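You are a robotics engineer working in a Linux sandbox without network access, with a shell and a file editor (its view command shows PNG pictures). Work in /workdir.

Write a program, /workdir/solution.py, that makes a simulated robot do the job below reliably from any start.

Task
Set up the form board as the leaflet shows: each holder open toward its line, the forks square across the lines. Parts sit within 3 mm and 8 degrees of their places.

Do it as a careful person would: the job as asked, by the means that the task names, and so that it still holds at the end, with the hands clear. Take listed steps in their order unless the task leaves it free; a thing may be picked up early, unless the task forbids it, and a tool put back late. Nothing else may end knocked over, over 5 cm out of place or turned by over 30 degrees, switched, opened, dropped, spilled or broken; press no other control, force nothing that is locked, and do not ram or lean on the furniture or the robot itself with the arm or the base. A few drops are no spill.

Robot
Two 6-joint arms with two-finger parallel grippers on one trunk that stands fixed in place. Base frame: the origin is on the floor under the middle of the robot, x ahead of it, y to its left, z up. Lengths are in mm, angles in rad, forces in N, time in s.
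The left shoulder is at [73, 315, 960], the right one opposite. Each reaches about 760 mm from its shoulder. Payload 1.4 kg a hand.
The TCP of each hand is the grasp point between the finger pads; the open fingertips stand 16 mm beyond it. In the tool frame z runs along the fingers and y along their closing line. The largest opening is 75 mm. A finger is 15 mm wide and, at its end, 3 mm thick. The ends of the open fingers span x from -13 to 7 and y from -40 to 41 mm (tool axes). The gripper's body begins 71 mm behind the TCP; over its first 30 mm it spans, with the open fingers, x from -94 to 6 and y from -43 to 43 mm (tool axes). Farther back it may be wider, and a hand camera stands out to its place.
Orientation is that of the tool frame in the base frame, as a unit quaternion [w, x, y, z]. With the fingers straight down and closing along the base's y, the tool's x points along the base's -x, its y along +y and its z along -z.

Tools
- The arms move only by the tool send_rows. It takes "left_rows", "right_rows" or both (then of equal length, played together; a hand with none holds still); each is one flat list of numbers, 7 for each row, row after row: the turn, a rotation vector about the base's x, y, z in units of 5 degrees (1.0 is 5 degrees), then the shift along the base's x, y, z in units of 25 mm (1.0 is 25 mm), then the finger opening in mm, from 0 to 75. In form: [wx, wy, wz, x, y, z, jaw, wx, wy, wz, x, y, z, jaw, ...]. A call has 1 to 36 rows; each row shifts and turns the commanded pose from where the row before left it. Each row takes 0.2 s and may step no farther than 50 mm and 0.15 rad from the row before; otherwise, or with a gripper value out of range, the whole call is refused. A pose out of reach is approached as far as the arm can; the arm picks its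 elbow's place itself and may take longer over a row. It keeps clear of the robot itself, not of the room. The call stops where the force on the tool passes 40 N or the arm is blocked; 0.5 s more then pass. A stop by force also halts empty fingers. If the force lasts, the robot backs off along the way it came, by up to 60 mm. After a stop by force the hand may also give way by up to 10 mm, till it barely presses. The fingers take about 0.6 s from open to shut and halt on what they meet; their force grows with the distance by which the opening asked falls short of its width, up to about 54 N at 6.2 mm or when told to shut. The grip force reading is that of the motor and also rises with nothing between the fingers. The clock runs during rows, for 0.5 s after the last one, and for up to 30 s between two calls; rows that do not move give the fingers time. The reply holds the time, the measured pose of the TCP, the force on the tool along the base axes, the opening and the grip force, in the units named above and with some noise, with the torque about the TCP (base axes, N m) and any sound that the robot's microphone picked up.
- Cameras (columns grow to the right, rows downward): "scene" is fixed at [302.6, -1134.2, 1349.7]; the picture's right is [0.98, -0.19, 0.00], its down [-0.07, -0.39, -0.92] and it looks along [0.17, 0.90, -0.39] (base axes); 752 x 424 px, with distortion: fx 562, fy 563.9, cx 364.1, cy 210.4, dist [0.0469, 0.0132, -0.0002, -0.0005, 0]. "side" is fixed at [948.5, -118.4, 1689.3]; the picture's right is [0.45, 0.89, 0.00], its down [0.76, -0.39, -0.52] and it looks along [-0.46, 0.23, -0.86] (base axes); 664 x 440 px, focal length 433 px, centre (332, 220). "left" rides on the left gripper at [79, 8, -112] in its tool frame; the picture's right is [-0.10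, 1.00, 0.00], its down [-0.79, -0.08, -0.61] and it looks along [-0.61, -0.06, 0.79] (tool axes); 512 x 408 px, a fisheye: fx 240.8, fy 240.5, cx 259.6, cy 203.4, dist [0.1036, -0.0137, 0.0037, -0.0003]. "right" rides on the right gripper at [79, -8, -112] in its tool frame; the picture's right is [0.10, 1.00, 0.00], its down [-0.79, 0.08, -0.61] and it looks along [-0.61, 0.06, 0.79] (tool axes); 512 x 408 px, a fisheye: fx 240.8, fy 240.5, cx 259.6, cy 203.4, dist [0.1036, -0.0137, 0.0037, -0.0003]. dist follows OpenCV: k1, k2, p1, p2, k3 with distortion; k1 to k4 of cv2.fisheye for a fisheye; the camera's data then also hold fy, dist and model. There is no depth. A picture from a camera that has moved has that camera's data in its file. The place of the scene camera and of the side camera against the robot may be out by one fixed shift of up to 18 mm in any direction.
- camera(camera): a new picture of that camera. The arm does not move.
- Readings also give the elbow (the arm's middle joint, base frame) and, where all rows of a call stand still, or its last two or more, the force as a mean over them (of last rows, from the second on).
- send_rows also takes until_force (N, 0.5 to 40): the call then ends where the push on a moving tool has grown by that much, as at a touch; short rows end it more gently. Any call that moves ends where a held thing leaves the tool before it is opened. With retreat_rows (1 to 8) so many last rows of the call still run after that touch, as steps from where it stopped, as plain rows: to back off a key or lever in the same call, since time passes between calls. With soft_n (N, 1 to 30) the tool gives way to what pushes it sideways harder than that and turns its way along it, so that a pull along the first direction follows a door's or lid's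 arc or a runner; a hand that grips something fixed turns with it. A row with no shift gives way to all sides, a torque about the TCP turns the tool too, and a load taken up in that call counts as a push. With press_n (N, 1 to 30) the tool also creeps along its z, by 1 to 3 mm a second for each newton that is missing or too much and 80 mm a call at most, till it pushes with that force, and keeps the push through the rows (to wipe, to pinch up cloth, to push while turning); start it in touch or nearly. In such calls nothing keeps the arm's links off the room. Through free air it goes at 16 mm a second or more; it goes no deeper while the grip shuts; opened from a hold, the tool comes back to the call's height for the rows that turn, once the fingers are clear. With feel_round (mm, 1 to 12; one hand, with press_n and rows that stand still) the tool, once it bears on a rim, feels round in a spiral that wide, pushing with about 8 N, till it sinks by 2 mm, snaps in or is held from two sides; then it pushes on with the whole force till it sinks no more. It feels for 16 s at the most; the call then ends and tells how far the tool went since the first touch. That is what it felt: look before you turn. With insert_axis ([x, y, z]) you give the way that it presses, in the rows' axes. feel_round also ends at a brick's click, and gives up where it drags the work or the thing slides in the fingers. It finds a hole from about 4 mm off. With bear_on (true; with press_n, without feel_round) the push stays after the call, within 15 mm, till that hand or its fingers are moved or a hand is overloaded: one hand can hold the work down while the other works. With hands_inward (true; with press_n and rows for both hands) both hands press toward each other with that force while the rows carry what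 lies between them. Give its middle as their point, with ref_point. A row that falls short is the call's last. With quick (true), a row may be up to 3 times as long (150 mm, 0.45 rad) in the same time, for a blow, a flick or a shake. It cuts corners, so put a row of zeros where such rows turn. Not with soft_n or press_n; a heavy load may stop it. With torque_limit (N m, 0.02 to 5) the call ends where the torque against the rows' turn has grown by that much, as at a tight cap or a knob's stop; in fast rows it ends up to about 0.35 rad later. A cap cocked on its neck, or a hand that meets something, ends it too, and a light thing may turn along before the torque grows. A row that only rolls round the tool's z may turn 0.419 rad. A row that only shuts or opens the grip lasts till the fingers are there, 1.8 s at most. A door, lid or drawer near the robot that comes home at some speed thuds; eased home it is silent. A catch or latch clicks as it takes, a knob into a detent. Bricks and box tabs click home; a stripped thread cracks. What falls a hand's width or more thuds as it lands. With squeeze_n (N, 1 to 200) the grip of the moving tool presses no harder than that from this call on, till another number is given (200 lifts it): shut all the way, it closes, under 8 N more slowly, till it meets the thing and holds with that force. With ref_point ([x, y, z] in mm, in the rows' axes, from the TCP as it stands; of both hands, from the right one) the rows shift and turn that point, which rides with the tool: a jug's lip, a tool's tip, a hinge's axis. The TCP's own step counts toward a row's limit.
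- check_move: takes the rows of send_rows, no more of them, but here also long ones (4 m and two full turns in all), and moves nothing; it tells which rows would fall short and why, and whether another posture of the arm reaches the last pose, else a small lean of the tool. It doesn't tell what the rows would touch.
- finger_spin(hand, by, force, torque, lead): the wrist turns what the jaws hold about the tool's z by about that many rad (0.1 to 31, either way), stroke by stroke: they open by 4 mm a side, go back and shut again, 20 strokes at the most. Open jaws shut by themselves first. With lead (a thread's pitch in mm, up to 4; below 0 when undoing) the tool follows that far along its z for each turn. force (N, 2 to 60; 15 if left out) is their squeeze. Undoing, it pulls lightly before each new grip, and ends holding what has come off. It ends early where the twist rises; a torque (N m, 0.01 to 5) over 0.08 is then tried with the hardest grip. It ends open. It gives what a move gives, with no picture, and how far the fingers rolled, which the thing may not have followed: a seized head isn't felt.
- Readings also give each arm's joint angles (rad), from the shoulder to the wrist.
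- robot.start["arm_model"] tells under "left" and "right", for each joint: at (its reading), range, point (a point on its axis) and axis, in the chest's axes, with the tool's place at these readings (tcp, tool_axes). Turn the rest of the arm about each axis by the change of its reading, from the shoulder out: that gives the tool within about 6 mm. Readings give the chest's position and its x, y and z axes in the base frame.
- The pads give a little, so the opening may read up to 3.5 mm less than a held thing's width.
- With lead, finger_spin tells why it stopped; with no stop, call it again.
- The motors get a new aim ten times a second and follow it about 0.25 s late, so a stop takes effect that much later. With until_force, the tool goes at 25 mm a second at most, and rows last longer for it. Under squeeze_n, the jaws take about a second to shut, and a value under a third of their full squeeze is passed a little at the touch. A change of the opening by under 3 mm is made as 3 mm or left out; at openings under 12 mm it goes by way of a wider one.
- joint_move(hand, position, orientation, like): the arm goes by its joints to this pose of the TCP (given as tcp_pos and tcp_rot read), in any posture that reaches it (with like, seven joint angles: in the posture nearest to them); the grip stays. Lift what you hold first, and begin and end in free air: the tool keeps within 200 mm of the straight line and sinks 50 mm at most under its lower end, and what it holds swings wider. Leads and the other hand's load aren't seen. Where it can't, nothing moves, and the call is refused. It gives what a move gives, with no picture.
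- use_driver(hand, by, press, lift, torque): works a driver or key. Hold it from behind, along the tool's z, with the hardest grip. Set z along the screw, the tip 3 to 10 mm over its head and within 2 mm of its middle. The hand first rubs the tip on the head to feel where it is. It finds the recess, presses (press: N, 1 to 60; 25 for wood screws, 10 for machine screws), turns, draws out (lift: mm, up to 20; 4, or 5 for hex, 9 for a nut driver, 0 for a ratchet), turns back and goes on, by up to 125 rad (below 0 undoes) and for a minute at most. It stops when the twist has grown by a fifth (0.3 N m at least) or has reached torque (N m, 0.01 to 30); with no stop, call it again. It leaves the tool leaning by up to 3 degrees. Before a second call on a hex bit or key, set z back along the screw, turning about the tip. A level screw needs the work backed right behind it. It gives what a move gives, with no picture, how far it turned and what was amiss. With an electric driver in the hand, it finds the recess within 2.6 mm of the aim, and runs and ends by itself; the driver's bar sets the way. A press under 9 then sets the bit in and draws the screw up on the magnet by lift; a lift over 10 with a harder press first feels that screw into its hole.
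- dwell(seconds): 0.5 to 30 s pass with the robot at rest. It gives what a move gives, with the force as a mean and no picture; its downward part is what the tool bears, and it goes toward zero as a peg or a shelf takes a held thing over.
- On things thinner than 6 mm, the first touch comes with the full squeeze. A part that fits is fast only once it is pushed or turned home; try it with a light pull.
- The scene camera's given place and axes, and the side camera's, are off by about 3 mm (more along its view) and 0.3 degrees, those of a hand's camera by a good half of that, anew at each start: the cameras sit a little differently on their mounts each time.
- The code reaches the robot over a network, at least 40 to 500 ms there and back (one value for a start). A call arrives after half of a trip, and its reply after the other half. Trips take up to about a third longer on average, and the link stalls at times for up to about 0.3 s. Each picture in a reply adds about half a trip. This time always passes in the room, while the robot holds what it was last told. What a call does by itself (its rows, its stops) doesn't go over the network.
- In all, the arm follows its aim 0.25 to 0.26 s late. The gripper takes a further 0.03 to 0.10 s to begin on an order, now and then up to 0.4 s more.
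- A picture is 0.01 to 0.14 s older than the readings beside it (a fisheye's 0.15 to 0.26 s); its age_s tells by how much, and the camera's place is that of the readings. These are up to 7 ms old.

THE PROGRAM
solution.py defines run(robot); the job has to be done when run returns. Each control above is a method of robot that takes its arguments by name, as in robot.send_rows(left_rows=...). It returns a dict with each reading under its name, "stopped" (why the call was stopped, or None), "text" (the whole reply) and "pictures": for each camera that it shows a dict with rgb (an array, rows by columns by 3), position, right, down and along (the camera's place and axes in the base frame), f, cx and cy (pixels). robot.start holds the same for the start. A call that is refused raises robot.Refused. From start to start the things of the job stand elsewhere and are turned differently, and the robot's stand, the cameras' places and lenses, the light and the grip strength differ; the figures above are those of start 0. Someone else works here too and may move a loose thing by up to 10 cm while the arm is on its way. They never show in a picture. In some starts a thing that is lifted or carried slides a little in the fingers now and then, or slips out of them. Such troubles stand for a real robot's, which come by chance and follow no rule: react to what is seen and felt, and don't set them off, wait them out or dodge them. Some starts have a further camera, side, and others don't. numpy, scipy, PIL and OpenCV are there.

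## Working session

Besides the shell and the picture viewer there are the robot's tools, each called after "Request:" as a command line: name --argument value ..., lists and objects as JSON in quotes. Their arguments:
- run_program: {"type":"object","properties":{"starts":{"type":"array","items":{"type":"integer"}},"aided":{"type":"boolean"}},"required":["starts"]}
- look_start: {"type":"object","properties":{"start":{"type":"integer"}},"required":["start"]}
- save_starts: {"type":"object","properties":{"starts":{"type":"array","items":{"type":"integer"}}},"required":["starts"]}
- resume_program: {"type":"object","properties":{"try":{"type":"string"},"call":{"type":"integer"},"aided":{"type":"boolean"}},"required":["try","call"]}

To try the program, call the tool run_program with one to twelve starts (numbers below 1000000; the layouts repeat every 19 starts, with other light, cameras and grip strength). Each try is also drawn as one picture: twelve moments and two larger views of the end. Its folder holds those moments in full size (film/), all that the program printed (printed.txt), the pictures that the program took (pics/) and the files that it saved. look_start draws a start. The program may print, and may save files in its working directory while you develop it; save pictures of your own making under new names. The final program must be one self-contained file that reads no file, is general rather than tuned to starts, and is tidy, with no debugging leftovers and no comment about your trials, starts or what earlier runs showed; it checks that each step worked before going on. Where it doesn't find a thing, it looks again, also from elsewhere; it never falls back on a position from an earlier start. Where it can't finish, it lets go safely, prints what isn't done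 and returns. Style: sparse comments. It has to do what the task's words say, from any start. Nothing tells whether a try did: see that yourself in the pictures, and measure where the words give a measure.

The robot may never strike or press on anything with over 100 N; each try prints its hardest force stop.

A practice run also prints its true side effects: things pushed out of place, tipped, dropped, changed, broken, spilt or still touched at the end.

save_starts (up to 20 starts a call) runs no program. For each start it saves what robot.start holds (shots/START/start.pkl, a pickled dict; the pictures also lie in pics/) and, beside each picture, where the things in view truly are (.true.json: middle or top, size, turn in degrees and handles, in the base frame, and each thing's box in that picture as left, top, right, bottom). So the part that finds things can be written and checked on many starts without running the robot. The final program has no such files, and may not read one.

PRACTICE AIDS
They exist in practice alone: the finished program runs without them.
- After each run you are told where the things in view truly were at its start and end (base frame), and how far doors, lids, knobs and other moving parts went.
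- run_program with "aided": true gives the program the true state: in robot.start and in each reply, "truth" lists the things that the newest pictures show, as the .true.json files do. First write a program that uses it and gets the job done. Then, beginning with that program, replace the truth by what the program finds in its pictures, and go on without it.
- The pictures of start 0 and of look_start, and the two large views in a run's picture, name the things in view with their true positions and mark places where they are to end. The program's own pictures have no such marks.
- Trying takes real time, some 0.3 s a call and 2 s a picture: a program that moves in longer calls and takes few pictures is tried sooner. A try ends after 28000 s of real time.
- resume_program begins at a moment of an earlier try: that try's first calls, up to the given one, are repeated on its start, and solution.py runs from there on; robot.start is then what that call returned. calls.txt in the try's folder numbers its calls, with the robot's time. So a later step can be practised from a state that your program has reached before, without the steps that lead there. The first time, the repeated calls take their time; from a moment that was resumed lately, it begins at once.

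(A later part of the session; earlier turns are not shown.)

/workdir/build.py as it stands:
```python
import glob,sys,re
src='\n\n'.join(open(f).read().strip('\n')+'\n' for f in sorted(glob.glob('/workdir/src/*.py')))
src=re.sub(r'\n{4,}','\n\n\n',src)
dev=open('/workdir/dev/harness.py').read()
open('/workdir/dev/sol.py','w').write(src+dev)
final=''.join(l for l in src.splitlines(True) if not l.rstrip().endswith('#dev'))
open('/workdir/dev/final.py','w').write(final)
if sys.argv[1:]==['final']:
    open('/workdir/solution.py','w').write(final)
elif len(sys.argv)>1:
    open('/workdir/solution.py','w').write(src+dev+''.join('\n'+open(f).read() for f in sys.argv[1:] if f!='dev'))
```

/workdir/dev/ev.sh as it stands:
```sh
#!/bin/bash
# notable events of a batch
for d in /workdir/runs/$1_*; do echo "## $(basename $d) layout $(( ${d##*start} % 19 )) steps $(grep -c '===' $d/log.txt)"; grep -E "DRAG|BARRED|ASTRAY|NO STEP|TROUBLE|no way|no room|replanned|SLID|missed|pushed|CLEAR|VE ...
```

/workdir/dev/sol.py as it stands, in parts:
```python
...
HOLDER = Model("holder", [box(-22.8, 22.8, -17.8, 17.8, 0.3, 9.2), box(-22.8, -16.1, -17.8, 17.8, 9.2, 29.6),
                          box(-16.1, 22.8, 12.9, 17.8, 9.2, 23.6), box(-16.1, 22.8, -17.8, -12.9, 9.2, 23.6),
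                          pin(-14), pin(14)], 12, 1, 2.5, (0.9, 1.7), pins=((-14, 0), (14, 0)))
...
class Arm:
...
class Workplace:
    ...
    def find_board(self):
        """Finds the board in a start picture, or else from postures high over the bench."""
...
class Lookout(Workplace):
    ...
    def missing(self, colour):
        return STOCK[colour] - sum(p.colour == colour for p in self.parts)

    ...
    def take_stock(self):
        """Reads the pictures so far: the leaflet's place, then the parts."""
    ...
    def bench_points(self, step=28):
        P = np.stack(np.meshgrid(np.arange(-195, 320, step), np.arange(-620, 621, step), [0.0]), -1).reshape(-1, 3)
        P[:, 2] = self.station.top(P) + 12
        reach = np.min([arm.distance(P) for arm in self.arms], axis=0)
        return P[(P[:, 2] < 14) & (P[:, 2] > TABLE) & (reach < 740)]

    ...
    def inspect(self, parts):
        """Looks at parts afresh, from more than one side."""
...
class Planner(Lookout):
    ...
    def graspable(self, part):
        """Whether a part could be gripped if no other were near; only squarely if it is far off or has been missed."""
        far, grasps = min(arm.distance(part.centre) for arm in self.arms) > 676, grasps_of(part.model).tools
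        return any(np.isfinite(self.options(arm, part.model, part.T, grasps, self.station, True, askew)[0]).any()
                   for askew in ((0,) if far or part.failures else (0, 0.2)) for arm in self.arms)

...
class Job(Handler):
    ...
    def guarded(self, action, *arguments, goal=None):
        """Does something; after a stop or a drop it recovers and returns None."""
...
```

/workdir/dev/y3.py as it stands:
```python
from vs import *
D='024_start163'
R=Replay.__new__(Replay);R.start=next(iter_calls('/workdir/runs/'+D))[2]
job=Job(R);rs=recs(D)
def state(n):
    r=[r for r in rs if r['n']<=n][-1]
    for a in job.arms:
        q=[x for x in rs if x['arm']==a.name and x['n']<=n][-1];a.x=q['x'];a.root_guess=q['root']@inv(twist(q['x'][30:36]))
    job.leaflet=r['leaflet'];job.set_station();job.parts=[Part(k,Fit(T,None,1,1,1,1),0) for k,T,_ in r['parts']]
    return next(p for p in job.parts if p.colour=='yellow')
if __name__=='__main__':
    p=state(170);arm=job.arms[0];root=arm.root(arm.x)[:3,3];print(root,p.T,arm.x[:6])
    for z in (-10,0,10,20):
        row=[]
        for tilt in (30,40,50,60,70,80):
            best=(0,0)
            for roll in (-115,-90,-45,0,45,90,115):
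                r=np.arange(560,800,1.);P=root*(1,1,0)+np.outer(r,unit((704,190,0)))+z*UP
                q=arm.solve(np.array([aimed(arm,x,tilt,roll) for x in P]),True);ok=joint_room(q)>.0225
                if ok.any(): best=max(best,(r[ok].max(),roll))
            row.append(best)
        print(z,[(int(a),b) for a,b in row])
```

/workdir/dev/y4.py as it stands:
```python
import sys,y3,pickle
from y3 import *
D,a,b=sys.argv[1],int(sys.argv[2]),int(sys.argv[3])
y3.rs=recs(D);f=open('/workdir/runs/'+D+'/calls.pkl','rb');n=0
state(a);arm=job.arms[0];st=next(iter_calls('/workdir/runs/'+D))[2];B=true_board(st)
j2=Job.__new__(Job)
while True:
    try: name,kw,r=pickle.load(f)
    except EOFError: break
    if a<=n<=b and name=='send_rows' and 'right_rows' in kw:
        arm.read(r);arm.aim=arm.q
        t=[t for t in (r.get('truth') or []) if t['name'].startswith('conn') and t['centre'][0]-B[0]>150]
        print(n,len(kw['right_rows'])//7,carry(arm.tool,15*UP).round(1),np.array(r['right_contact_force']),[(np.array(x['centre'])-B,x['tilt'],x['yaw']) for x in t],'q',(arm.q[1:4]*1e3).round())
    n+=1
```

```bash
cd /workdir && cat src/60_workplace.py src/65_lookout.py
```

```text
# ---------------------------------------------------------------- getting about and looking

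class Unfinished(Exception):
    pass


class Workplace:
    """The arms and what is known of the bench."""

    def __init__(self, robot):
        self.robot = robot
        self.arms = [Arm(robot, "right"), Arm(robot, "left")]
        self.arms[0].partner, self.arms[1].partner = self.arms[::-1]
        self.parts, self.views, self.failed_poses, self.leaflet, self.hold = [], [], [], None, None
        self.solids, self.station, self.grounds = [], None, {}
        self.random, self.numbers = np.random.default_rng(1), itertools.count()

    def set_station(self):
        arm = self.arms[0]
        self.solids = [BENCH] + STATION + [SHOULDER_PLATE.moved(arm.root(arm.x) @ shift(-arm.root_in_base))]
        self.solids += [] if self.leaflet is None else [LEAFLET.moved(self.leaflet)]
        self.station = Ground([([s], np.eye(4)) for s in self.solids])
        self.grounds = {}

    def things(self, without=None):
        return [(p.model, p.T) for p in self.parts if p is not without and p.T is not None]

    def ground(self, without=None):
        things = self.things(without)
        key = b"".join(T.tobytes() for _, T in things)
        if key not in self.grounds:
            self.grounds = dict(list(self.grounds.items())[-1:])
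            self.grounds[key] = Ground([(m.solids, T) for m, T in things], self.station)
        return self.grounds[key]

    def room(self, arm, q, ground, jaw, load=None, other=None):
        """The least room that the arm has in postures q, with a load given as points in the tool's frame."""
        tool, links = arm.links(q)
        near = finger_points(jaw) if load is None else np.vstack([finger_points(jaw), load])
        room = np.minimum(ground.room(carry(tool, near)).min(-1), ground.room(carry(tool, BODY_POINTS)).min(-1) - 4)
        room = np.min([room, ground.link_room(links[..., 5:, :]).min(-1), arm.own_room(q)], axis=0)
        bulk = arm.bulk(q)
        if self.leaflet is None:
            room = np.minimum(room, LEAFLET_ZONE.distance(bulk).min(-1) - 45)
        there = arm.partner.bulk(arm.partner.q if other is None else other)
        return np.minimum(room, norm(bulk[..., None, :] - there).min((-1, -2)) - 105)

    def postures(self, arm, count, heights=(95, 230)):
        """Random postures with the hand over the bench, fingers roughly down."""
        u = self.random.uniform
        n = 6 * count
        yaw, reach = u(-1.5, 1.5, n), np.sqrt(u(140 ** 2, 560 ** 2, n))
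        R = rot(UP * yaw[:, None]) @ rot(np.c_[u(-0.5, 0.5, n), u(-0.8, 0.35, n), np.zeros(n)])
        R = R @ rot(UP * u(-1.8, 1.8, (n, 1))) @ FINGERS_DOWN
        p = arm.root(arm.x)[:3, 3] * (1, 1, 0) + np.c_[reach * np.cos(yaw), reach * np.sin(yaw), u(*heights, n)]
        q = arm.solve(pose(R, p), rough=True)
        return q[(joint_room(q) > 0.12) & (p[:, 0] > (-150 if self.hold else -260))][:count]

    def load(self, arm):
        if self.hold and self.hold.arm is arm:
            return carry(self.hold.H, self.hold.part.model.few_points)

    def route(self, arm, goal, jaw, widening):
        """Postures that lead to the goal through free air, or None. Away from the ends the room has to widen."""
        ground, load, jaw = self.ground(), self.load(arm), max(jaw, arm.width)
        ends = np.array([arm.q, goal])
        tools, need = arm.links(ends)[0], self.room(arm, ends, ground, jaw, load) - 1

        def free(q):
            from_ends = norm(arm.links(q)[0][:, None, :3, 3] - tools[:, :3, 3])
            return self.room(arm, q, ground, jaw, load) >= np.minimum((need + widening * from_ends).min(1), 14)

        @functools.cache
        def passable(a, b):
            q = np.linspace(nodes[a], nodes[b], int(np.abs(nodes[b] - nodes[a]).max() / 0.025) + 2)
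            return free(q[::6]).all() and free(q).all()

        nodes = ends
        if passable(0, 1):
            return [goal]
        slants = np.vstack([[UP] * 3, unit(self.random.normal(size=(45, 3)) * (1, 1, 0) + UP)])
        lifted = arm.solve(shift(slants * np.resize([30, 70, 120], (48, 1)))[:, None] @ tools, rough=True)
        near = ends + self.random.normal(size=(60, 2, 6)) * (0.2, 0.3, 0.3, 0.3, 0.3, 0.3)
        via = np.vstack([*lifted, *near, self.postures(arm, 150, (110, 300))])
        via = via[joint_room(via) > 0.03]
        nodes = np.vstack([ends, via[free(via)]])
        length = 0.25 + norm((nodes[:, None] - nodes) * (1, 1, 1, 0.6, 0.5, 0.3)) ** 1.2
        for _ in range(500):
            onward, path = dijkstra(length, indices=1, return_predecessors=True)[1], [0]
            while onward[path[-1]] >= 0:
                path.append(onward[path[-1]])
            blocked = next((leg for leg in zip(path, path[1:]) if not passable(*leg)), None)
            if blocked is None:
                return list(nodes[path[1:]]) or None
            length[blocked] = length[blocked[::-1]] = np.inf

    def move(self, arm, goal, jaw):
        """Takes an arm to a posture; whether it got there."""
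        for widening in (0.1, 0.05, 0.02, 0.02) if np.isfinite(goal).all() else ():
            stops = self.route(arm, goal, jaw, widening)
            if stops:
                with contextlib.suppress(OutOfReach):
                    arm.travel(stops, jaw=jaw)
                if arm.is_at(goal):
                    return True
        return False

    def go(self, arm, goal, jaw):
        self.park(arm.partner)
        return self.move(arm, goal, jaw)

    def park(self, arm):
        if not arm.parked and not self.move(arm, arm.home, arm.jaw):
            raise Stopped(f"the {arm.name} arm has no free way back")

    def busiest_first(self):
        return sorted(self.arms, key=lambda arm: -np.abs(arm.q - arm.home).max())

    def picture(self, arm, reply=None):
        view = arm.look(self.things(), self.hold and (self.hold.part.model, self.hold.H), reply)
        view.balls, view.number = arm.partner.bulk(arm.partner.q), next(self.numbers)
        self.log_view(view)  #dev
        if view.sure and not self.hold:
            self.views = self.views[-44:] + [view]
        return view

    def find_board(self):
        """Finds the board in a start picture, or else from postures high over the bench."""
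        tries = [(arm, None) for arm in self.arms]
        tries += [(arm, (r, yaw)) for arm in self.arms for r in (300, 380) for yaw in (0.8, 0.4, 1.1)]
        for arm, where in tries:
            if where:
                arm.partner.travel([arm.partner.home])
                R = rot(-UP * arm.side * where[1])
                arm.travel([inverse(arm.side, pose(R @ rot((0, -0.2, 0)) @ FINGERS_DOWN, R @ (where[0], 0, 20)))])
            if self.picture(arm, None if where else self.robot.start).placed:
                arm.partner.adopt(arm)
                return self.set_station()
        raise Unfinished("the board was not found")


# ---------------------------------------------------------------- keeping track of the parts

Fit = collections.namedtuple("Fit", "T covariance value inside edges lead views", defaults=[2])
CLEAR_LEAD = 0.12


class Part:
    def __init__(self, colour, fit, since):
        self.colour, self.model, self.since = colour, MODELS[colour], since
        self.failures = self.relays = self.drags = 0
        self.take(fit)

    def take(self, fit):
        self.fit, self.T = fit, fit.T

    @property
    def centre(self):
        return carry(self.T, self.model.centre)


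def sits(part, colour, place):
    if part.colour != colour or part.T is None:
        return False
    lowered = shift(-UP * np.clip(part.T[2, 3], -1.5, 1.5)) @ part.T
    return np.all(np.less(part.model.apart(lowered, place), (2.3, rad(5.5))))


class Lookout(Workplace):
    def __init__(self, robot):
        super().__init__(robot)
        self.stocked, self.lost = False, {}

    def read_views(self, views):
        for view in views:
            view.evidence = Evidence(view, self.solids, view.balls)

    def find_leaflet(self):
        """Lays the leaflet's foot where no picture shows the mat, with mat round it."""
        cells = np.stack(np.meshgrid(np.arange(100, 500, 3.0), np.arange(-480, 480, 3.0), [TABLE], indexing="ij"), -1)[:, :, 0]
        mat = np.zeros(cells.shape[:2], np.float32)
        for view in self.views:
            seen = view.evidence.maps["mat"] * view.evidence.bench / np.float32(100)
            uv = view.project(cells)
            mat += sample(seen, uv) * view.lens.inside(uv) * (norm(cells - view.T[:3, 3]) < 600)
        mat = cv2.GaussianBlur(ramp(mat, 0.3, 1), (0, 0), 1)

        def border(out):
            return np.array([(-out, y, 0) for y in np.linspace(-210, 210, 43)]
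                            + [(x, s * (210 + out), 0) for s in (1, -1) for x in np.arange(0, 90, 6)])

        def score(T):
            def seen(P):
                return sample(mat, ((carry(T, P)[..., :2] - cells[0, 0, :2]) / 3)[..., ::-1]).mean(1)
            return seen(border(5)) + seen(border(16)) - 2 * seen(border(-5)) - 2 * seen(border(-25) + (10, 0, 0))

        best, spread = np.array([230, 0, 0.0]), np.array([90, 170, 0.45])
        for k in range(7):
            tried = best + self.random.uniform(-1, 1, (3000 if k else 12000, 3)) * spread * 0.45 ** k
            T = pose(rot(UP * tried[:, 2:]), tried * (1, 1, 0))
            value = score(T)
            best = tried[value.argmax()]
        if value.max() > 0.6:
            self.leaflet = T[value.argmax()]
            self.set_station()

    def best_views(self, views, centre, things, count=4):
        """The pictures that show a place best, from different sides, oldest first; the newest is preferred."""
        P = centre + 9 * np.vstack([np.eye(3), -np.eye(3)[:2], np.zeros(3)])
        rays = unit(np.array([v.T[:3, 3] for v in views]) - centre)
        worth = np.array([self.shown(v, P, things).mean() ** 2 * min((230 / norm(v.T[:3, 3] - centre)) ** 2, 1.3) for v in views])
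        chosen, least = [], 0.12 * worth.max()
        worth[-1] *= 2
        while len(chosen) < count and worth.max() > least:
            chosen.append(worth.argmax())
            worth *= np.clip(angle(rays, rays[chosen[-1]]) / 0.6, 0.3, 1)
            worth[chosen] = 0
        return [views[k] for k in sorted(chosen)]

    @staticmethod
    def shown(view, P, things=()):
        at = np.clip(np.rint(view.project(P)).astype(int), 0, view.lens.size - 1)
        return view.unhidden(P, things) & (view.evidence.front[at[..., 1], at[..., 0]] > norm(P - view.T[:3, 3]) - 3)

    def fit(self, colour, centre, views, things, guess=None, search=False, loyalty=0):
        """The pose of a part near a place: searched among all poses, or only near a guess, which loyalty favours."""
        model = MODELS[colour]
        patches = [Patch(v, centre, model.reach + 18, colour, things) for v in views]
        bearing = [s for s in self.solids if s.distance(centre) < model.radius + 25]

        def score(T, coarse=0):
            gap = support_gap(model, T, bearing)
            unlikely = np.minimum(0.03 * np.maximum(gap - 1.5, 0), 0.4) + 0.06 * np.maximum(-gap - 1.5, 0)
            return match(patches, T, coarse) - unlikely * (0.4 if coarse else 1)

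        if guess is None or search:
            T = seeds_near(model, centre, self.random)
            T, _ = climb(score, T, model.centre, np.repeat([0.3, 4], 3), self.random, (90, 50, 30, 16, 8, 5), 4)
            best = T[distinct(model, T, 3)] if guess is None else np.array([T[0], guess])
            T = np.concatenate([best[1:], best[0] @ model.lookalikes])
            T, value = climb(score, T, model.centre, np.repeat([0.12, 2.5], 3), self.random, (26, 14, 8, 6, 5, 4), 2, 24)
        else:
            T, value = climb(score, guess[None], model.centre, np.repeat([0.06, 2], 3), self.random, (1,) * 6, 2, 50)
        rivals = [k for k in distinct(model, T, 3) if value[k] > value[0] - 0.2]
        prior = np.diag(np.repeat([0.08, 4.0], 3) ** 2)
        fits = [polish(patches, T[k], prior, resting_pulls(model, bearing)) for k in rivals]
        poses = np.array([f[0] for f in fits])
        values = np.maximum(score(poses), value[rivals] - 0.03)
        best = (values if guess is None else values + loyalty * (model.apart(poses, guess)[1] < 0.3)).argmax()
        inside, edges, seen = sum(p.worth * np.array(p.measure(fits[best][0][None]))[:, 0] for p in patches)
        lead = values[best] - np.max(np.delete(values, best), initial=values[best] - 0.25)
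        return Fit(*fits[best], values[best], inside / (seen + 0.05), edges / (seen + 0.05), lead, len(views))

    def candidates(self, colour, views):
        """Places where patches of a colour in the pictures agree, with their votes."""
        found = [(v.T[:3, 3], ray, reach) for v in views for ray, reach in zip(*blobs(v, colour))]
        if not found:
            return []
        heights = np.arange(-10, {"orange": 36, "black": 14}.get(colour, 24), 3.0)
        P = np.array([eye + np.outer(reach + heights / ray[2], ray) for eye, ray, reach in found])
        above = P[..., 2] - self.station.top(P)
        votes, weight = np.zeros(P.shape[:2]), np.full(P.shape[:2], 0.3)
        for v in views:
            worth = self.shown(v, P) * np.minimum((260 / norm(P - v.T[:3, 3])) ** 2, 1)
            votes += worth * sample(cv2.blur(v.evidence.hints(colour) / np.float32(100), (5, 5)), v.project(P))
            weight += worth
        votes = votes / weight - 0.002 * np.abs(above - 18) - 2 * ((above < 2) | (above > 70))
        best = votes.argmax(1)
        return sorted(((votes[i, k], P[i, k], found[i][0]) for i, k in enumerate(best)), key=lambda c: -c[0])

    def explained(self, P, eye, without=None):
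        """Whether a known part lies on the line from the eye through the point."""
        rays = unit(P + 2.5 * np.vstack([np.eye(3), -np.eye(3)]) - eye)
        return any(np.isfinite(depth(m.solids, carry(inv(T), eye), rays @ T[:3, :3])).any()
                   for m, T in self.things(without) if norm(np.cross(rays[0], carry(T, m.middle) - eye)) < m.radius + 5)

    def loose(self, colour=None):
        return [p for p in self.parts if colour in (None, p.colour) and not any(sits(p, *place) for place in PLACES)]

    def missing(self, colour):
        return STOCK[colour] - sum(p.colour == colour for p in self.parts)

    def detect(self, views, colours=("red", "blue", "yellow", "green", "orange", "black", "white")):
        """Adds the parts of these colours that the pictures show and that are not known yet."""
        for colour in colours:
            tried = []
            for vote, P, eye in self.candidates(colour, views):
                surplus = self.missing(colour) <= 0
                if vote < (0.4 if surplus else 0.08) or len(tried) > 12:
                    break
                if self.explained(P, eye) or any(norm(P - Q) < 9 for Q in tried):
                    continue
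                tried.append(P)
                chosen = self.best_views(views, P, self.things())
                fit = chosen and self.fit(colour, P, chosen, self.things())
                if fit and self.believable(colour, fit) and fit.value > 0.55 * surplus:
                    self.parts.append(Part(colour, fit, views[0].number))

    def believable(self, colour, fit, part=None):
        mine = carry(fit.T, MODELS[colour].few_points)
        overlap = max((np.mean(distance(m.solids, carry(inv(T), mine)) < -1) for m, T in self.things(part)), default=0)
        least = 0.17 if colour == "white" and self.station.top(carry(fit.T, NEST.centre)) > -10 else 0.3
        return fit.value > least and fit.inside + 0.6 * fit.edges > 1.2 * least and overlap < 0.1

    def views_since(self, number):
        return [v for v in self.views if v.number >= number]

    def refit(self, part, search=False):
        views = self.views_since(part.since)
        views = views and self.best_views(views, part.centre, self.things(part))
        if views:
            loyalty = 0.15 * (hole_of(part.model, part.T) is not None)
            part.take(self.fit(part.colour, part.centre, views, self.things(part), part.T, search, loyalty))

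    def take_stock(self):
        """Reads the pictures so far: the leaflet's place, then the parts."""
        for view in self.views:
            view.arm.replace(view, self.things())
        self.read_views(self.views)
        self.find_leaflet()
        self.read_views(self.views)
        self.detect(self.views)
        for view in self.views:
            view.arm.replace(view, self.things())
        for part in self.parts:
            self.refit(part, search=part.fit.lead < CLEAR_LEAD)
        self.stocked = True

    def forget(self, part, where, since):
        self.parts.remove(part)
        self.lost[part.colour] = where, since

    def review(self, view):
        """Follows what a new picture shows to have changed."""
        for part in [p for p in self.loose() if p.T is not None and p.since <= view.number]:
            things = self.things(part)
            if norm(part.centre - view.T[:3, 3]) > 340 or self.shown(view, carry(part.T, part.model.hull), things).mean() < 0.3:
                continue
            patch = Patch(view, part.centre, part.model.reach + 4, part.colour, things)
            inside, edges, seen = np.ravel(patch.measure(part.T[None], 1))
            if seen < 0.6 or (inside + 0.6 * edges) / seen > 0.5 * min(part.fit.value, 1):
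                continue
            fit = self.fit(part.colour, part.centre, [view], things, part.T, True)
            self.log('review', part.colour, part.centre, np.array([inside, edges, seen, part.fit.value]), np.array(fit[2:]), np.array(part.model.apart(fit.T, part.T)))  #dev
            if not self.believable(part.colour, fit, part):
                if fit.inside < -0.15 or inside / seen < -0.3:
                    self.forget(part, part.centre, view.number)
            elif fit.value > inside + 0.6 * edges + 0.35 and np.any(np.greater(part.model.apart(fit.T, part.T), (5, 0.3))):
                part.take(fit)
                part.since = view.number
        self.detect([view])

    def look(self, arm):
        view = self.picture(arm)
        if self.stocked:
            self.read_views([view])
            if view.sure:
                self.review(view)
        return view

    def sight(self, arm, cameras, P, ground):
        """How well each camera pose shows each point, from 0 to 1."""
        X = carry(inv(cameras), P)
        uv, reach = arm.lens.project(X), norm(X)
        at = np.clip(uv.astype(int), 0, arm.lens.size - 1)
        rays = unit(cameras[:, None, :3, 3] - P)
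        seen = arm.lens.inside(uv, 25) & arm.open_view[at[..., 1], at[..., 0]] & ground.in_sight(P, rays)
        return seen * np.minimum((270 / reach) ** 2, 1) * np.clip(rays[..., 2] * 2.2 - 0.45, 0, 1)

    def viewpoints(self, arm, count=500, heights=(95, 230)):
        q = self.postures(arm, count, heights)
        q = q[self.room(arm, q, self.ground(), 75, other=arm.partner.home) > 19]
        return q, arm.links(q)[0] @ arm.mount(arm.x)

    def go_and_look(self, arm, q, worth):
        """Looks from the best posture that can be reached."""
        detour = (np.abs(q - arm.q) * (1, 1, 1, 0.7, 0.7, 0.5)).max(1)
        for k in np.argsort(-worth / (1 + 0.25 * detour))[:6]:
            if worth[k] > 0 and self.go(arm, q[k], 75):
                return self.look(arm)

    def survey(self, P, need, least=3.0, most=12, until=lambda: False):
        """Takes pictures till the points have been seen as well as needed, as far as they can be."""
        need, eyes = need * np.ones(len(P)), []
        for arm in self.busiest_first():
            mine = arm.side * (P[:, 1] - (self.arms[0].root(self.arms[0].x)[1, 3] + 300)) > -60
            for _ in range(most):
                q, cameras = self.viewpoints(arm)
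                if len(arm.fixes) < 2:
                    worth = self.sight(arm, cameras, HOLE_MARKS + (0, 0, 5), self.ground()).sum(1) * least
                else:
                    worth = np.minimum(self.sight(arm, cameras, P[mine], self.ground()), np.minimum(need[mine], 0.7)).sum(1)
                if not len(q) or worth.max() < least or until():
                    break
                novelty = np.min([ramp(norm(cameras[:, :3, 3] - eye), -50, 130) for eye in eyes] + [np.ones(len(q))], axis=0)
                view = self.go_and_look(arm, q, worth * novelty)
                if view and view.sure:
                    eyes.append(view.T[:3, 3])
                    need = np.maximum(need - np.minimum(self.sight(arm, view.T[None], P, self.ground())[0], 0.7), 0)

    def bench_points(self, step=28):
        P = np.stack(np.meshgrid(np.arange(-195, 320, step), np.arange(-620, 621, step), [0.0]), -1).reshape(-1, 3)
        P[:, 2] = self.station.top(P) + 12
        reach = np.min([arm.distance(P) for arm in self.arms], axis=0)
        return P[(P[:, 2] < 14) & (P[:, 2] > TABLE) & (reach < 740)]

    def search(self, colour):
        """Looks for a part: round where it was last seen, then all over the bench."""
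        where, since = self.lost.pop(colour, (None, 0))
        P, known = self.bench_points(20), self.missing(colour)
        areas = [] if where is None else [P[norm((P - where)[:, :2]) < r] for r in (115, 240)]
        for area in areas + [P]:
            since = next(self.numbers) if area is P else since
            self.survey(area, 1.1, max(len(area) / 150, 2), until=lambda: self.missing(colour) < known)
            if self.missing(colour) >= known and self.views_since(since):
                self.detect(self.views_since(since), [colour])
            if self.missing(colour) < known:
                return

    def gone(self, part, views):
        """Whether the pictures speak against a part being there. A nest on the white board is told by its bore."""
        seat = hole_of(part.model, part.T)
        if part.colour != "white" or seat is None:
            return part.fit.value < -0.02
        hole, bore = carry(seat, np.outer((-2.2, 29.7), UP))
        gaps = [norm(v.spots - v.project(bore)).min() for v in views
                if v.unhidden(bore[None], self.things(part))[0] and unit(v.T[:3, 3] - bore)[2] > 0.55
                and norm(v.project(bore) - v.project(hole)) > 5]
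        return part.fit.value < 0.12 and min(gaps, default=0) > 3

    def relocate(self, part, views):
        """Tries whether a part that matches poorly matches better at a patch of its colour nearby."""
        things, tried = self.things(part), [part.centre]
        for vote, P, eye in self.candidates(part.colour, views):
            new = norm(P - part.centre) < 70 and norm(P - tried).min() > 9 and not self.explained(P, eye, part)
            chosen = new and vote > 0.08 and len(tried) < 4 and self.best_views(views, P, things)
            if chosen:
                tried.append(P)
                fit = self.fit(part.colour, P, chosen, things)
                if fit.value > part.fit.value + 0.1 and self.believable(part.colour, fit, part):
                    part.take(fit)

    def inspect(self, parts):
        """Looks at parts afresh, from more than one side."""
        if not parts:
            return
        since = next(self.numbers)
        self.survey(np.array([p.centre + (0, 0, p.model.reach) for p in parts]), 1.1, 0.25, 5)
        views = self.views_since(since)
        for part in parts:
            if part in self.parts and views and self.best_views(views, part.centre, self.things(part)):
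                part.since = since
                self.refit(part, search=True)
                if part.fit.value < 0.6 and hole_of(part.model, part.T) is None:
                    self.relocate(part, views)
                self.log_part('inspected', part)  #dev
                if self.gone(part, views):
                    self.forget(part, part.centre, since)
```

```bash
cd /workdir/dev && ./ev.sh 030 22 190 | sed -n 1,90p; grep -nE "DRAG|dragged|inspected yellow" ../runs/030_start220/log.txt | cut -c1-260
```

```text
## 030_start207 layout 17 steps 18
VERDICT ok [1.02 0. ]
## 030_start208 layout 18 steps 25
[159] === DRAG green [ 263.99 -255.03 5.81] [-109.41 -16.58 0. ] [ -0.14 -0.7 0.7 252.18 -0.99 0.06 -0.14 -274.91 0.06 -0.72 -0.7 36.27]
[191] === DRAG green [ 247.93 -266.18 -1.79] [-73.81 81.84 0. ] [ 0.14 0.7 0.7 247.73 0.99 -0.06 -0.14 -277.54 -0.05 0.72 -0.7 29.05]
[227] hold carried w 45.6 SLID [0.8 3.7 3.4] alt [0.8 3.7 3.4] gain 0.38 of 1.12 err [ 0.9 1.6 -2.2] tilt 42/43 dyaw -0.0
VERDICT ok [1.02 2. ]
## 030_start209 layout 0 steps 19
VERDICT ok [0.4 1. ]
## 030_start211 layout 2 steps 21
VERDICT ok [0.4 0. ]
## 030_start213 layout 4 steps 21
[65] TROUBLE 0 Stopped('stopped in row 6 (right hand): the held thing left the tool; the commanded pose is now the measured one')
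[137] hold carried w 35.1 SLID [-28. -1.8 12. ] alt [-28. -1.8 12. ] gain 0.35 of 0.87 err [ 0.4 -0.9 1.3] tilt 28/29 dyaw -0.3
[137] replanned [ -90. -202. 0.] 4.1008343050164475
[147] pushed [-0.62 -1.25 3.16] [-2.3 -3.2 -0.7]
[179] pushed [-1.33 0.05 3.24] [ 5.6 -1.8 0.1]
VERDICT ok [1.02 1. ]
## 030_start220 layout 11 steps 30
[55] stock 14 {'black': 1} open 15 leaflet [232. 28.] views 18
[190] === DRAG yellow [204.55 -60.15 -1.88] [-26.06 -88.06 0. ] [ 0.42 -0.53 0.74 198.43 -0.89 -0.4 0.22 -46.98 0.18 -0.75 -0.64 27.82]
[219] === DRAG yellow [204.19 -62.92 -2.14] [-26.91 -88.09 0. ] [ -0.14 0.66 0.74 198.59 0.97 -0.04 0.22 -53.9 0.18 0.75 -0.64 27.51]
[238] === DRAG yellow [191.84 -74.8 6.39] [-23.07 -95.16 0. ] [ -0.24 0.63 0.74 169.95 0.97 0.11 0.22 -61.16 0.06 0.77 -0.64 38.7 ]
[252] === DRAG yellow [196.77 -72. 0.03] [ -25.59 -106.75 0. ] [ -0.22 0.63 0.74 190.89 0.97 0.09 0.21 -69.82 0.06 0.77 -0.64 25.72]
[293] === DRAG yellow [ 179.39 -167.34 -1.75] [ -0.63 -92.67 -0. ] [ 0.2 -0.67 0.71 170.45 -0.98 -0.18 0.11 -152.73 0.06 -0.72 -0.7 28.91]
[320] === DRAG yellow [ 188.09 -207.08 -1.39] [ -30.75 -105.31 0. ] [ -0.04 0.7 0.71 184.06 1. -0.02 0.07 -195.76 0.06 0.72 -0.7 29.28]
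VERDICT ok [0.4 1. ]
63:[190] === DRAG yellow [204.55 -60.15  -1.88] [-26.06 -88.06   0.  ] [  0.42  -0.53   0.74 198.43  -0.89  -0.4    0.22 -46.98   0.18  -0.75  -0.64  27.82]
64:[205] dragged [-28.09 -58.72  -0.  ] [ 5.3  2.2 -1. ]
65:[213] inspected yellow [195.5 -87.8  10.9] tilt 63 yaw -21.3 [-0.37 -0.35 -0.16  0.01  2.  ] err [ -5.5 -22.2  11. ] tilt 63/90 dyaw -104.3 
66:[219] inspected yellow [204.2 -62.9  -2.1] tilt 89 yaw 83.6 [1.06 0.65 0.62 0.09 2.  ] err [ 0.  -0.4 -0.2] tilt 89/90 dyaw 0.6 
67:[219] === DRAG yellow [204.19 -62.92  -2.14] [-26.91 -88.09   0.  ] [ -0.14   0.66   0.74 198.59   0.97  -0.04   0.22 -53.9    0.18   0.75  -0.64  27.51]
68:[230] dragged [-30.83 -57.69  -0.  ] [ 9.8  1.6 -1.6]
70:[238] inspected yellow [191.8 -74.8   6.4] tilt 8 yaw -87.8 [0.62 0.54 0.67 0.01 2.  ] err [-4.8 -3.7  4.2] tilt 8/90 dyaw -170.8 
71:[238] === DRAG yellow [191.84 -74.8    6.39] [-23.07 -95.16   0.  ] [ -0.24   0.63   0.74 169.95   0.97   0.11   0.22 -61.16   0.06   0.77  -0.64  38.7 ]
72:[244] dragged [-18.94  -3.52  -0.  ] [-3.2 -0.3  2.4]
73:[252] inspected yellow [196.8 -72.    0. ] tilt 79 yaw -101.9 [0.85 0.49 0.53 0.02 2.  ] err [ 4.8 -1.9  1.2] tilt 79/90 dyaw 175.1 
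74:[252] === DRAG yellow [196.77 -72.     0.03] [ -25.59 -106.75    0.  ] [ -0.22   0.63   0.74 190.89   0.97   0.09   0.21 -69.82   0.06   0.77  -0.64  25.72]
75:[267] dragged [ -24.19 -109.26    0.  ] [5.2 1.5 1.9]
76:[275] inspected yellow [ 174.7 -166.2    1.6] tilt 88 yaw -102.5 [0.48 0.39 0.38 0.03 2.  ] err [-4.4  0.7  3.5] tilt 88/90 dyaw 178.5 
82:[293] inspected yellow [ 179.4 -167.3   -1.8] tilt 89 yaw 83.6 [1.1  0.65 0.59 0.05 2.  ] err [-0.8 -0.9  0.2] tilt 89/90 dyaw 0.6 
83:[293] === DRAG yellow [ 179.39 -167.34   -1.75] [ -0.63 -92.67  -0.  ] [   0.2    -0.67    0.71  170.45   -0.98   -0.18    0.11 -152.73    0.06   -0.72   -0.7    28.91]
84:[306] dragged [-18.45 -98.71  -0.  ] [2.3 0.9 1. ]
87:[320] inspected yellow [ 188.1 -207.1   -1.4] tilt 88 yaw 82.4 [0.91 0.53 0.55 0.01 2.  ] err [-1.1 -0.5  0.5] tilt 88/90 dyaw 0.4 
88:[320] === DRAG yellow [ 188.09 -207.08   -1.39] [ -30.75 -105.31    0.  ] [  -0.04    0.7     0.71  184.06    1.     -0.02    0.07 -195.76    0.06    0.72   -0.7    29.28]
89:[335] dragged [ -30.38 -106.57   -0.  ] [6.6 0.4 1.6]
91:[343] inspected yellow [ 168.2 -285.4   -1.9] tilt 88 yaw 74.8 [0.96 0.55 0.66 0.1  2.  ] err [ 0.2 -0.3 -0. ] tilt 88/90 dyaw -1.2 
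99:[368] inspected yellow [ -71.8 -412.    -1.9] tilt 89 yaw 58.9 [0.86 0.75 0.72 0.13 2.  ] err [-0.4  0.2  0. ] tilt 89/90 dyaw -0.1 
107:[391] inspected yellow [ -35.2 -145.8   20.7] tilt 42 yaw -8.5 [1.1  0.68 0.75 0.25 2.  ] err [ 0.2 -0.1 -0.4] tilt 42/42 dyaw -0.5 
281:[783] inspected yellow [ -90.  -202.    11.4] tilt 0 yaw 90.0 [1.24 0.69 0.85 0.25 2.  ] err [-0.   0.  -0.8] tilt 0/0 dyaw -0.0 SITS
```

```bash
cd /workdir/dev && export OMP_NUM_THREADS=1 && python3 y4.py 030_start220 192 206 2>&1 | cut -c1-200; echo; python3 y4.py 030_start220 254 268 2>&1 | cut -c1-200; echo;  python3 y4.py 030_start220 294 307 2>&1 | cut -c1-200
```

```text
194 36 [209.2 -44.4  46.8] [-8.9 -3.6  1.8] [(array([201., -59.,  -2.]), 90, -97.0)] q [1398.  571.  250.]
196 2 [210.9 -44.5  47.5] [-7.5 -4.2  1.8] [(array([201., -59.,  -2.]), 90, -97.0)] q [1405.  560.  248.]
197 6 [212.1 -45.   29.2] [-6.8 -4.   1.8] [(array([201., -59.,  -2.]), 90, -97.0)] q [1452.  541.  216.]
198 2 [210.8 -43.9  26.9] [ 0.  -0.2  1.3] [(array([201., -59.,  -2.]), 90, -97.0)] q [1457.  534.  225.]
199 2 [210.4 -43.5  24.7] [3.8 0.6 0.9] [(array([201., -59.,  -2.]), 90, -97.0)] q [1459.  538.  220.]
200 4 [207.3 -44.4  16.3] [-0.9 -0.5  1.7] [(array([201., -59.,  -2.]), 90, -97.0)] q [1461.  555.  216.]
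201 4 [205.9 -43.9  14.8] [-8.6 -3.7  4.6] [(array([201., -59.,  -2.]), 90, -97.0)] q [1475.  517.  258.]
202 4 [206.2 -45.3  15.1] [8.6 3.8 1.8] [(array([201., -59.,  -2.]), 90, -97.0)] q [1429.  637.  150.]
203 4 [201.3 -63.7  14.8] [-0.5 -0.3  4.2] [(array([200., -60.,  -2.]), 89, -97.0)] q [1351.  798.   70.]
204 4 [197.8 -81.9  15.8] [6.6 2.7 1.1] [(array([200., -61.,  -2.]), 90, -97.0)] q [1299.  902.   19.]
205 4 [ 180.5 -102.8   -9.5] [ 5.3  2.2 -1. ] [(array([200., -62.,  -2.]), 90, -97.0)] q [1279.  984.   42.]

254 17 [203.2 -63.7  45.4] [-6.3 -2.1  2.1] [(array([196., -71.,  -2.]), 90, -97.0)] q [1321.  724.  166.]
255 6 [200.3 -65.7  18.1] [-4.1 -1.5  1.6] [(array([196., -71.,  -2.]), 90, -97.0)] q [1363.  735.  131.]
256 2 [202.9 -65.2  22.1] [-7.7 -2.3  1.4] [(array([196., -71.,  -2.]), 90, -97.0)] q [1363.  731.  120.]
257 2 [203.5 -64.1  26.1] [-0.6  0.6  0.3] [(array([196., -71.,  -2.]), 90, -97.0)] q [1361.  719.  133.]
258 4 [199.6 -64.9  14.6] [-7.6 -1.2  2.9] [(array([196., -71.,  -2.]), 90, -97.0)] q [1367.  744.  115.]
259 4 [198.4 -65.2  14.1] [-4.6 -0.7  4.5] [(array([196., -71.,  -2.]), 90, -97.0)] q [1367.  738.  131.]
260 4 [198.6 -67.7  15.1] [12.3  2.9  0.1] [(array([196., -71.,  -2.]), 90, -97.0)] q [1349.  791.   73.]
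261 4 [195.8 -89.8  15.2] [0.8 1.7 2.6] [(array([194., -79.,  -1.]), 90, -97.0)] q [1302.  888.   26.]
262 4 [ 191.2 -103.9   15.5] [11.6  3.4  0.7] [(array([189., -94.,  -2.]), 90, -97.0)] q [1262.  972.  -19.]
263 4 [ 187.7 -120.8   14.6] [10.5  2.2  0.2] [(array([ 186., -110.,   -1.]), 90, -97.0)] q [1234. 1030.  -42.]
264 4 [ 185.  -134.6   15. ] [6.2 2.9 2.8] [(array([ 183., -124.,   -1.]), 90, -98.0)] q [1210. 1080.  -68.]
265 4 [ 182.1 -148.7   14.5] [5.5 2.2 2.4] [(array([ 181., -137.,   -1.]), 90, -99.0)] q [1189. 1129.  -98.]
266 4 [ 178.4 -161.2   14.9] [10.1  1.1  1. ] [(array([ 177., -149.,   -1.]), 90, -100.0)] q [1166. 1175. -120.]
267 4 [ 176.1 -177.1   14.8] [5.2 1.5 1.9] [(array([ 175., -166.,   -2.]), 90, -100.0)] q [1148. 1218. -150.]

295 14 [ 181.4 -149.8   45.2] [0.7 0.  1.2] [(array([ 176., -166.,   -2.]), 90, -97.0)] q [1141. 1018.  143.]
296 6 [ 180.9 -148.4   25.4] [2.5 0.1 1.1] [(array([ 176., -166.,   -2.]), 90, -97.0)] q [1175. 1033.   93.]
297 2 [ 180.8 -149.8   25. ] [-2.5 -1.5  2.1] [(array([ 176., -166.,   -2.]), 90, -97.0)] q [1176. 1033.   93.]
298 4 [ 176.  -150.2   15. ] [1.8 1.4 2.8] [(array([ 176., -166.,   -2.]), 90, -97.0)] q [1185. 1038.  103.]
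299 4 [ 175.8 -149.9   14. ] [-8.5 -1.3  5.9] [(array([ 176., -166.,   -2.]), 90, -97.0)] q [1192. 1019.  126.]
300 4 [ 177.6 -154.8   14.1] [-4.   0.8  5. ] [(array([ 178., -167.,   -2.]), 90, -97.0)] q [1194. 1016.  124.]
301 4 [ 181.1 -171.2   14.1] [2.4 0.7 3.2] [(array([ 181., -184.,   -2.]), 90, -97.0)] q [1194. 1021.  112.]
302 4 [ 185.  -187.3   15.9] [10.4  2.7  1.5] [(array([ 184., -196.,   -2.]), 90, -98.0)] q [1185. 1052.   63.]
303 4 [ 183.1 -205.5   15.1] [10.2  2.8  1.1] [(array([ 184., -197.,   -2.]), 90, -98.0)] q [1171. 1082.   51.]
304 4 [ 181.3 -220.2   14.9] [5.7 1.  1.6] [(array([ 184., -198.,   -2.]), 90, -98.0)] q [1159. 1110.   33.]
305 4 [ 181.2 -227.1   15.5] [1.5 1.6 3.3] [(array([ 184., -201.,    1.]), 90, -98.0)] q [1154. 1122.   21.]
306 4 [ 162.  -250.3   -7.7] [2.3 0.9 1. ] [(array([ 185., -206.,   -2.]), 90, -98.0)] q [1154. 1161.   65.]
```

```bash
cd /workdir && cat > dev/y7.py <<'EOF'
_st=Arm.stroke
Arm.stroke=lambda s,poses,force:_st(s,poses,8.0)
def _work(self):
    self.find_board()
    self.guarded(self.survey, self.bench_points(), 1.1, 6)
    self.take_stock()
    for colour in ('red','blue','yellow','green'):
        if self.missing(colour) > 0:
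            self.guarded(self.search, colour)
    for p in list(self.parts):
        if p.model is HOLDER and not self.graspable(p):
            self.inspect([p])
            while p in self.parts and p.drags < 10 and not self.graspable(p):
                if self.guarded(self.drag, p) is False: break
Job.work=_work
EOF
python3 build.py dev/y7.py && sed -n 1,200p dev/harness.py | grep -n "def \|class " 
```

```text
6:class Recorder:
7:    def __init__(s, robot):
9:    def put(s,name,kw,r):
14:    def log(s,*a): print('[%d]'%s.n,*a,file=_LOG[0],flush=True)
15:    def __getattr__(s,name):
16:        def call(**kw):
21:def load_calls(d):
28:class Replay:
29:    class Refused(Exception): pass
30:    class End(BaseException): pass
31:    def log(s,*a): pass
32:    def __init__(s,d): s.calls=load_calls(d); s.start=s.calls[0][2]; s.n=0; s.truth=None; s.clock=0
33:    def __getattr__(s,name):
34:        def call(**kw):
39:def true_board(start):
41:def aimed(arm,p,tilt=0,roll=0,side=0):
44:def true_parts(tr):
52:def compare(parts,TP,quiet=False):
62:def iter_calls(d):
66:def dump_scene(w,f='scene.pkl'):
68:def overlay(v,items,centre,half=45,s=4,pts=None):
72:    def put(P,c):
78:def _log(s,*a):
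80:def _truth_err(s,m,T):
87:def _crop(s,v,m,T,tag):
91:def _log_part(s,tag,p):
94:def _log_hold(s,v,patch,H,when,slid,gain):
99:def _log_step(s,colour,goal,st):
102:def _log_stock(s):
105:def _log_view(s,v):
114:def run(robot):
```

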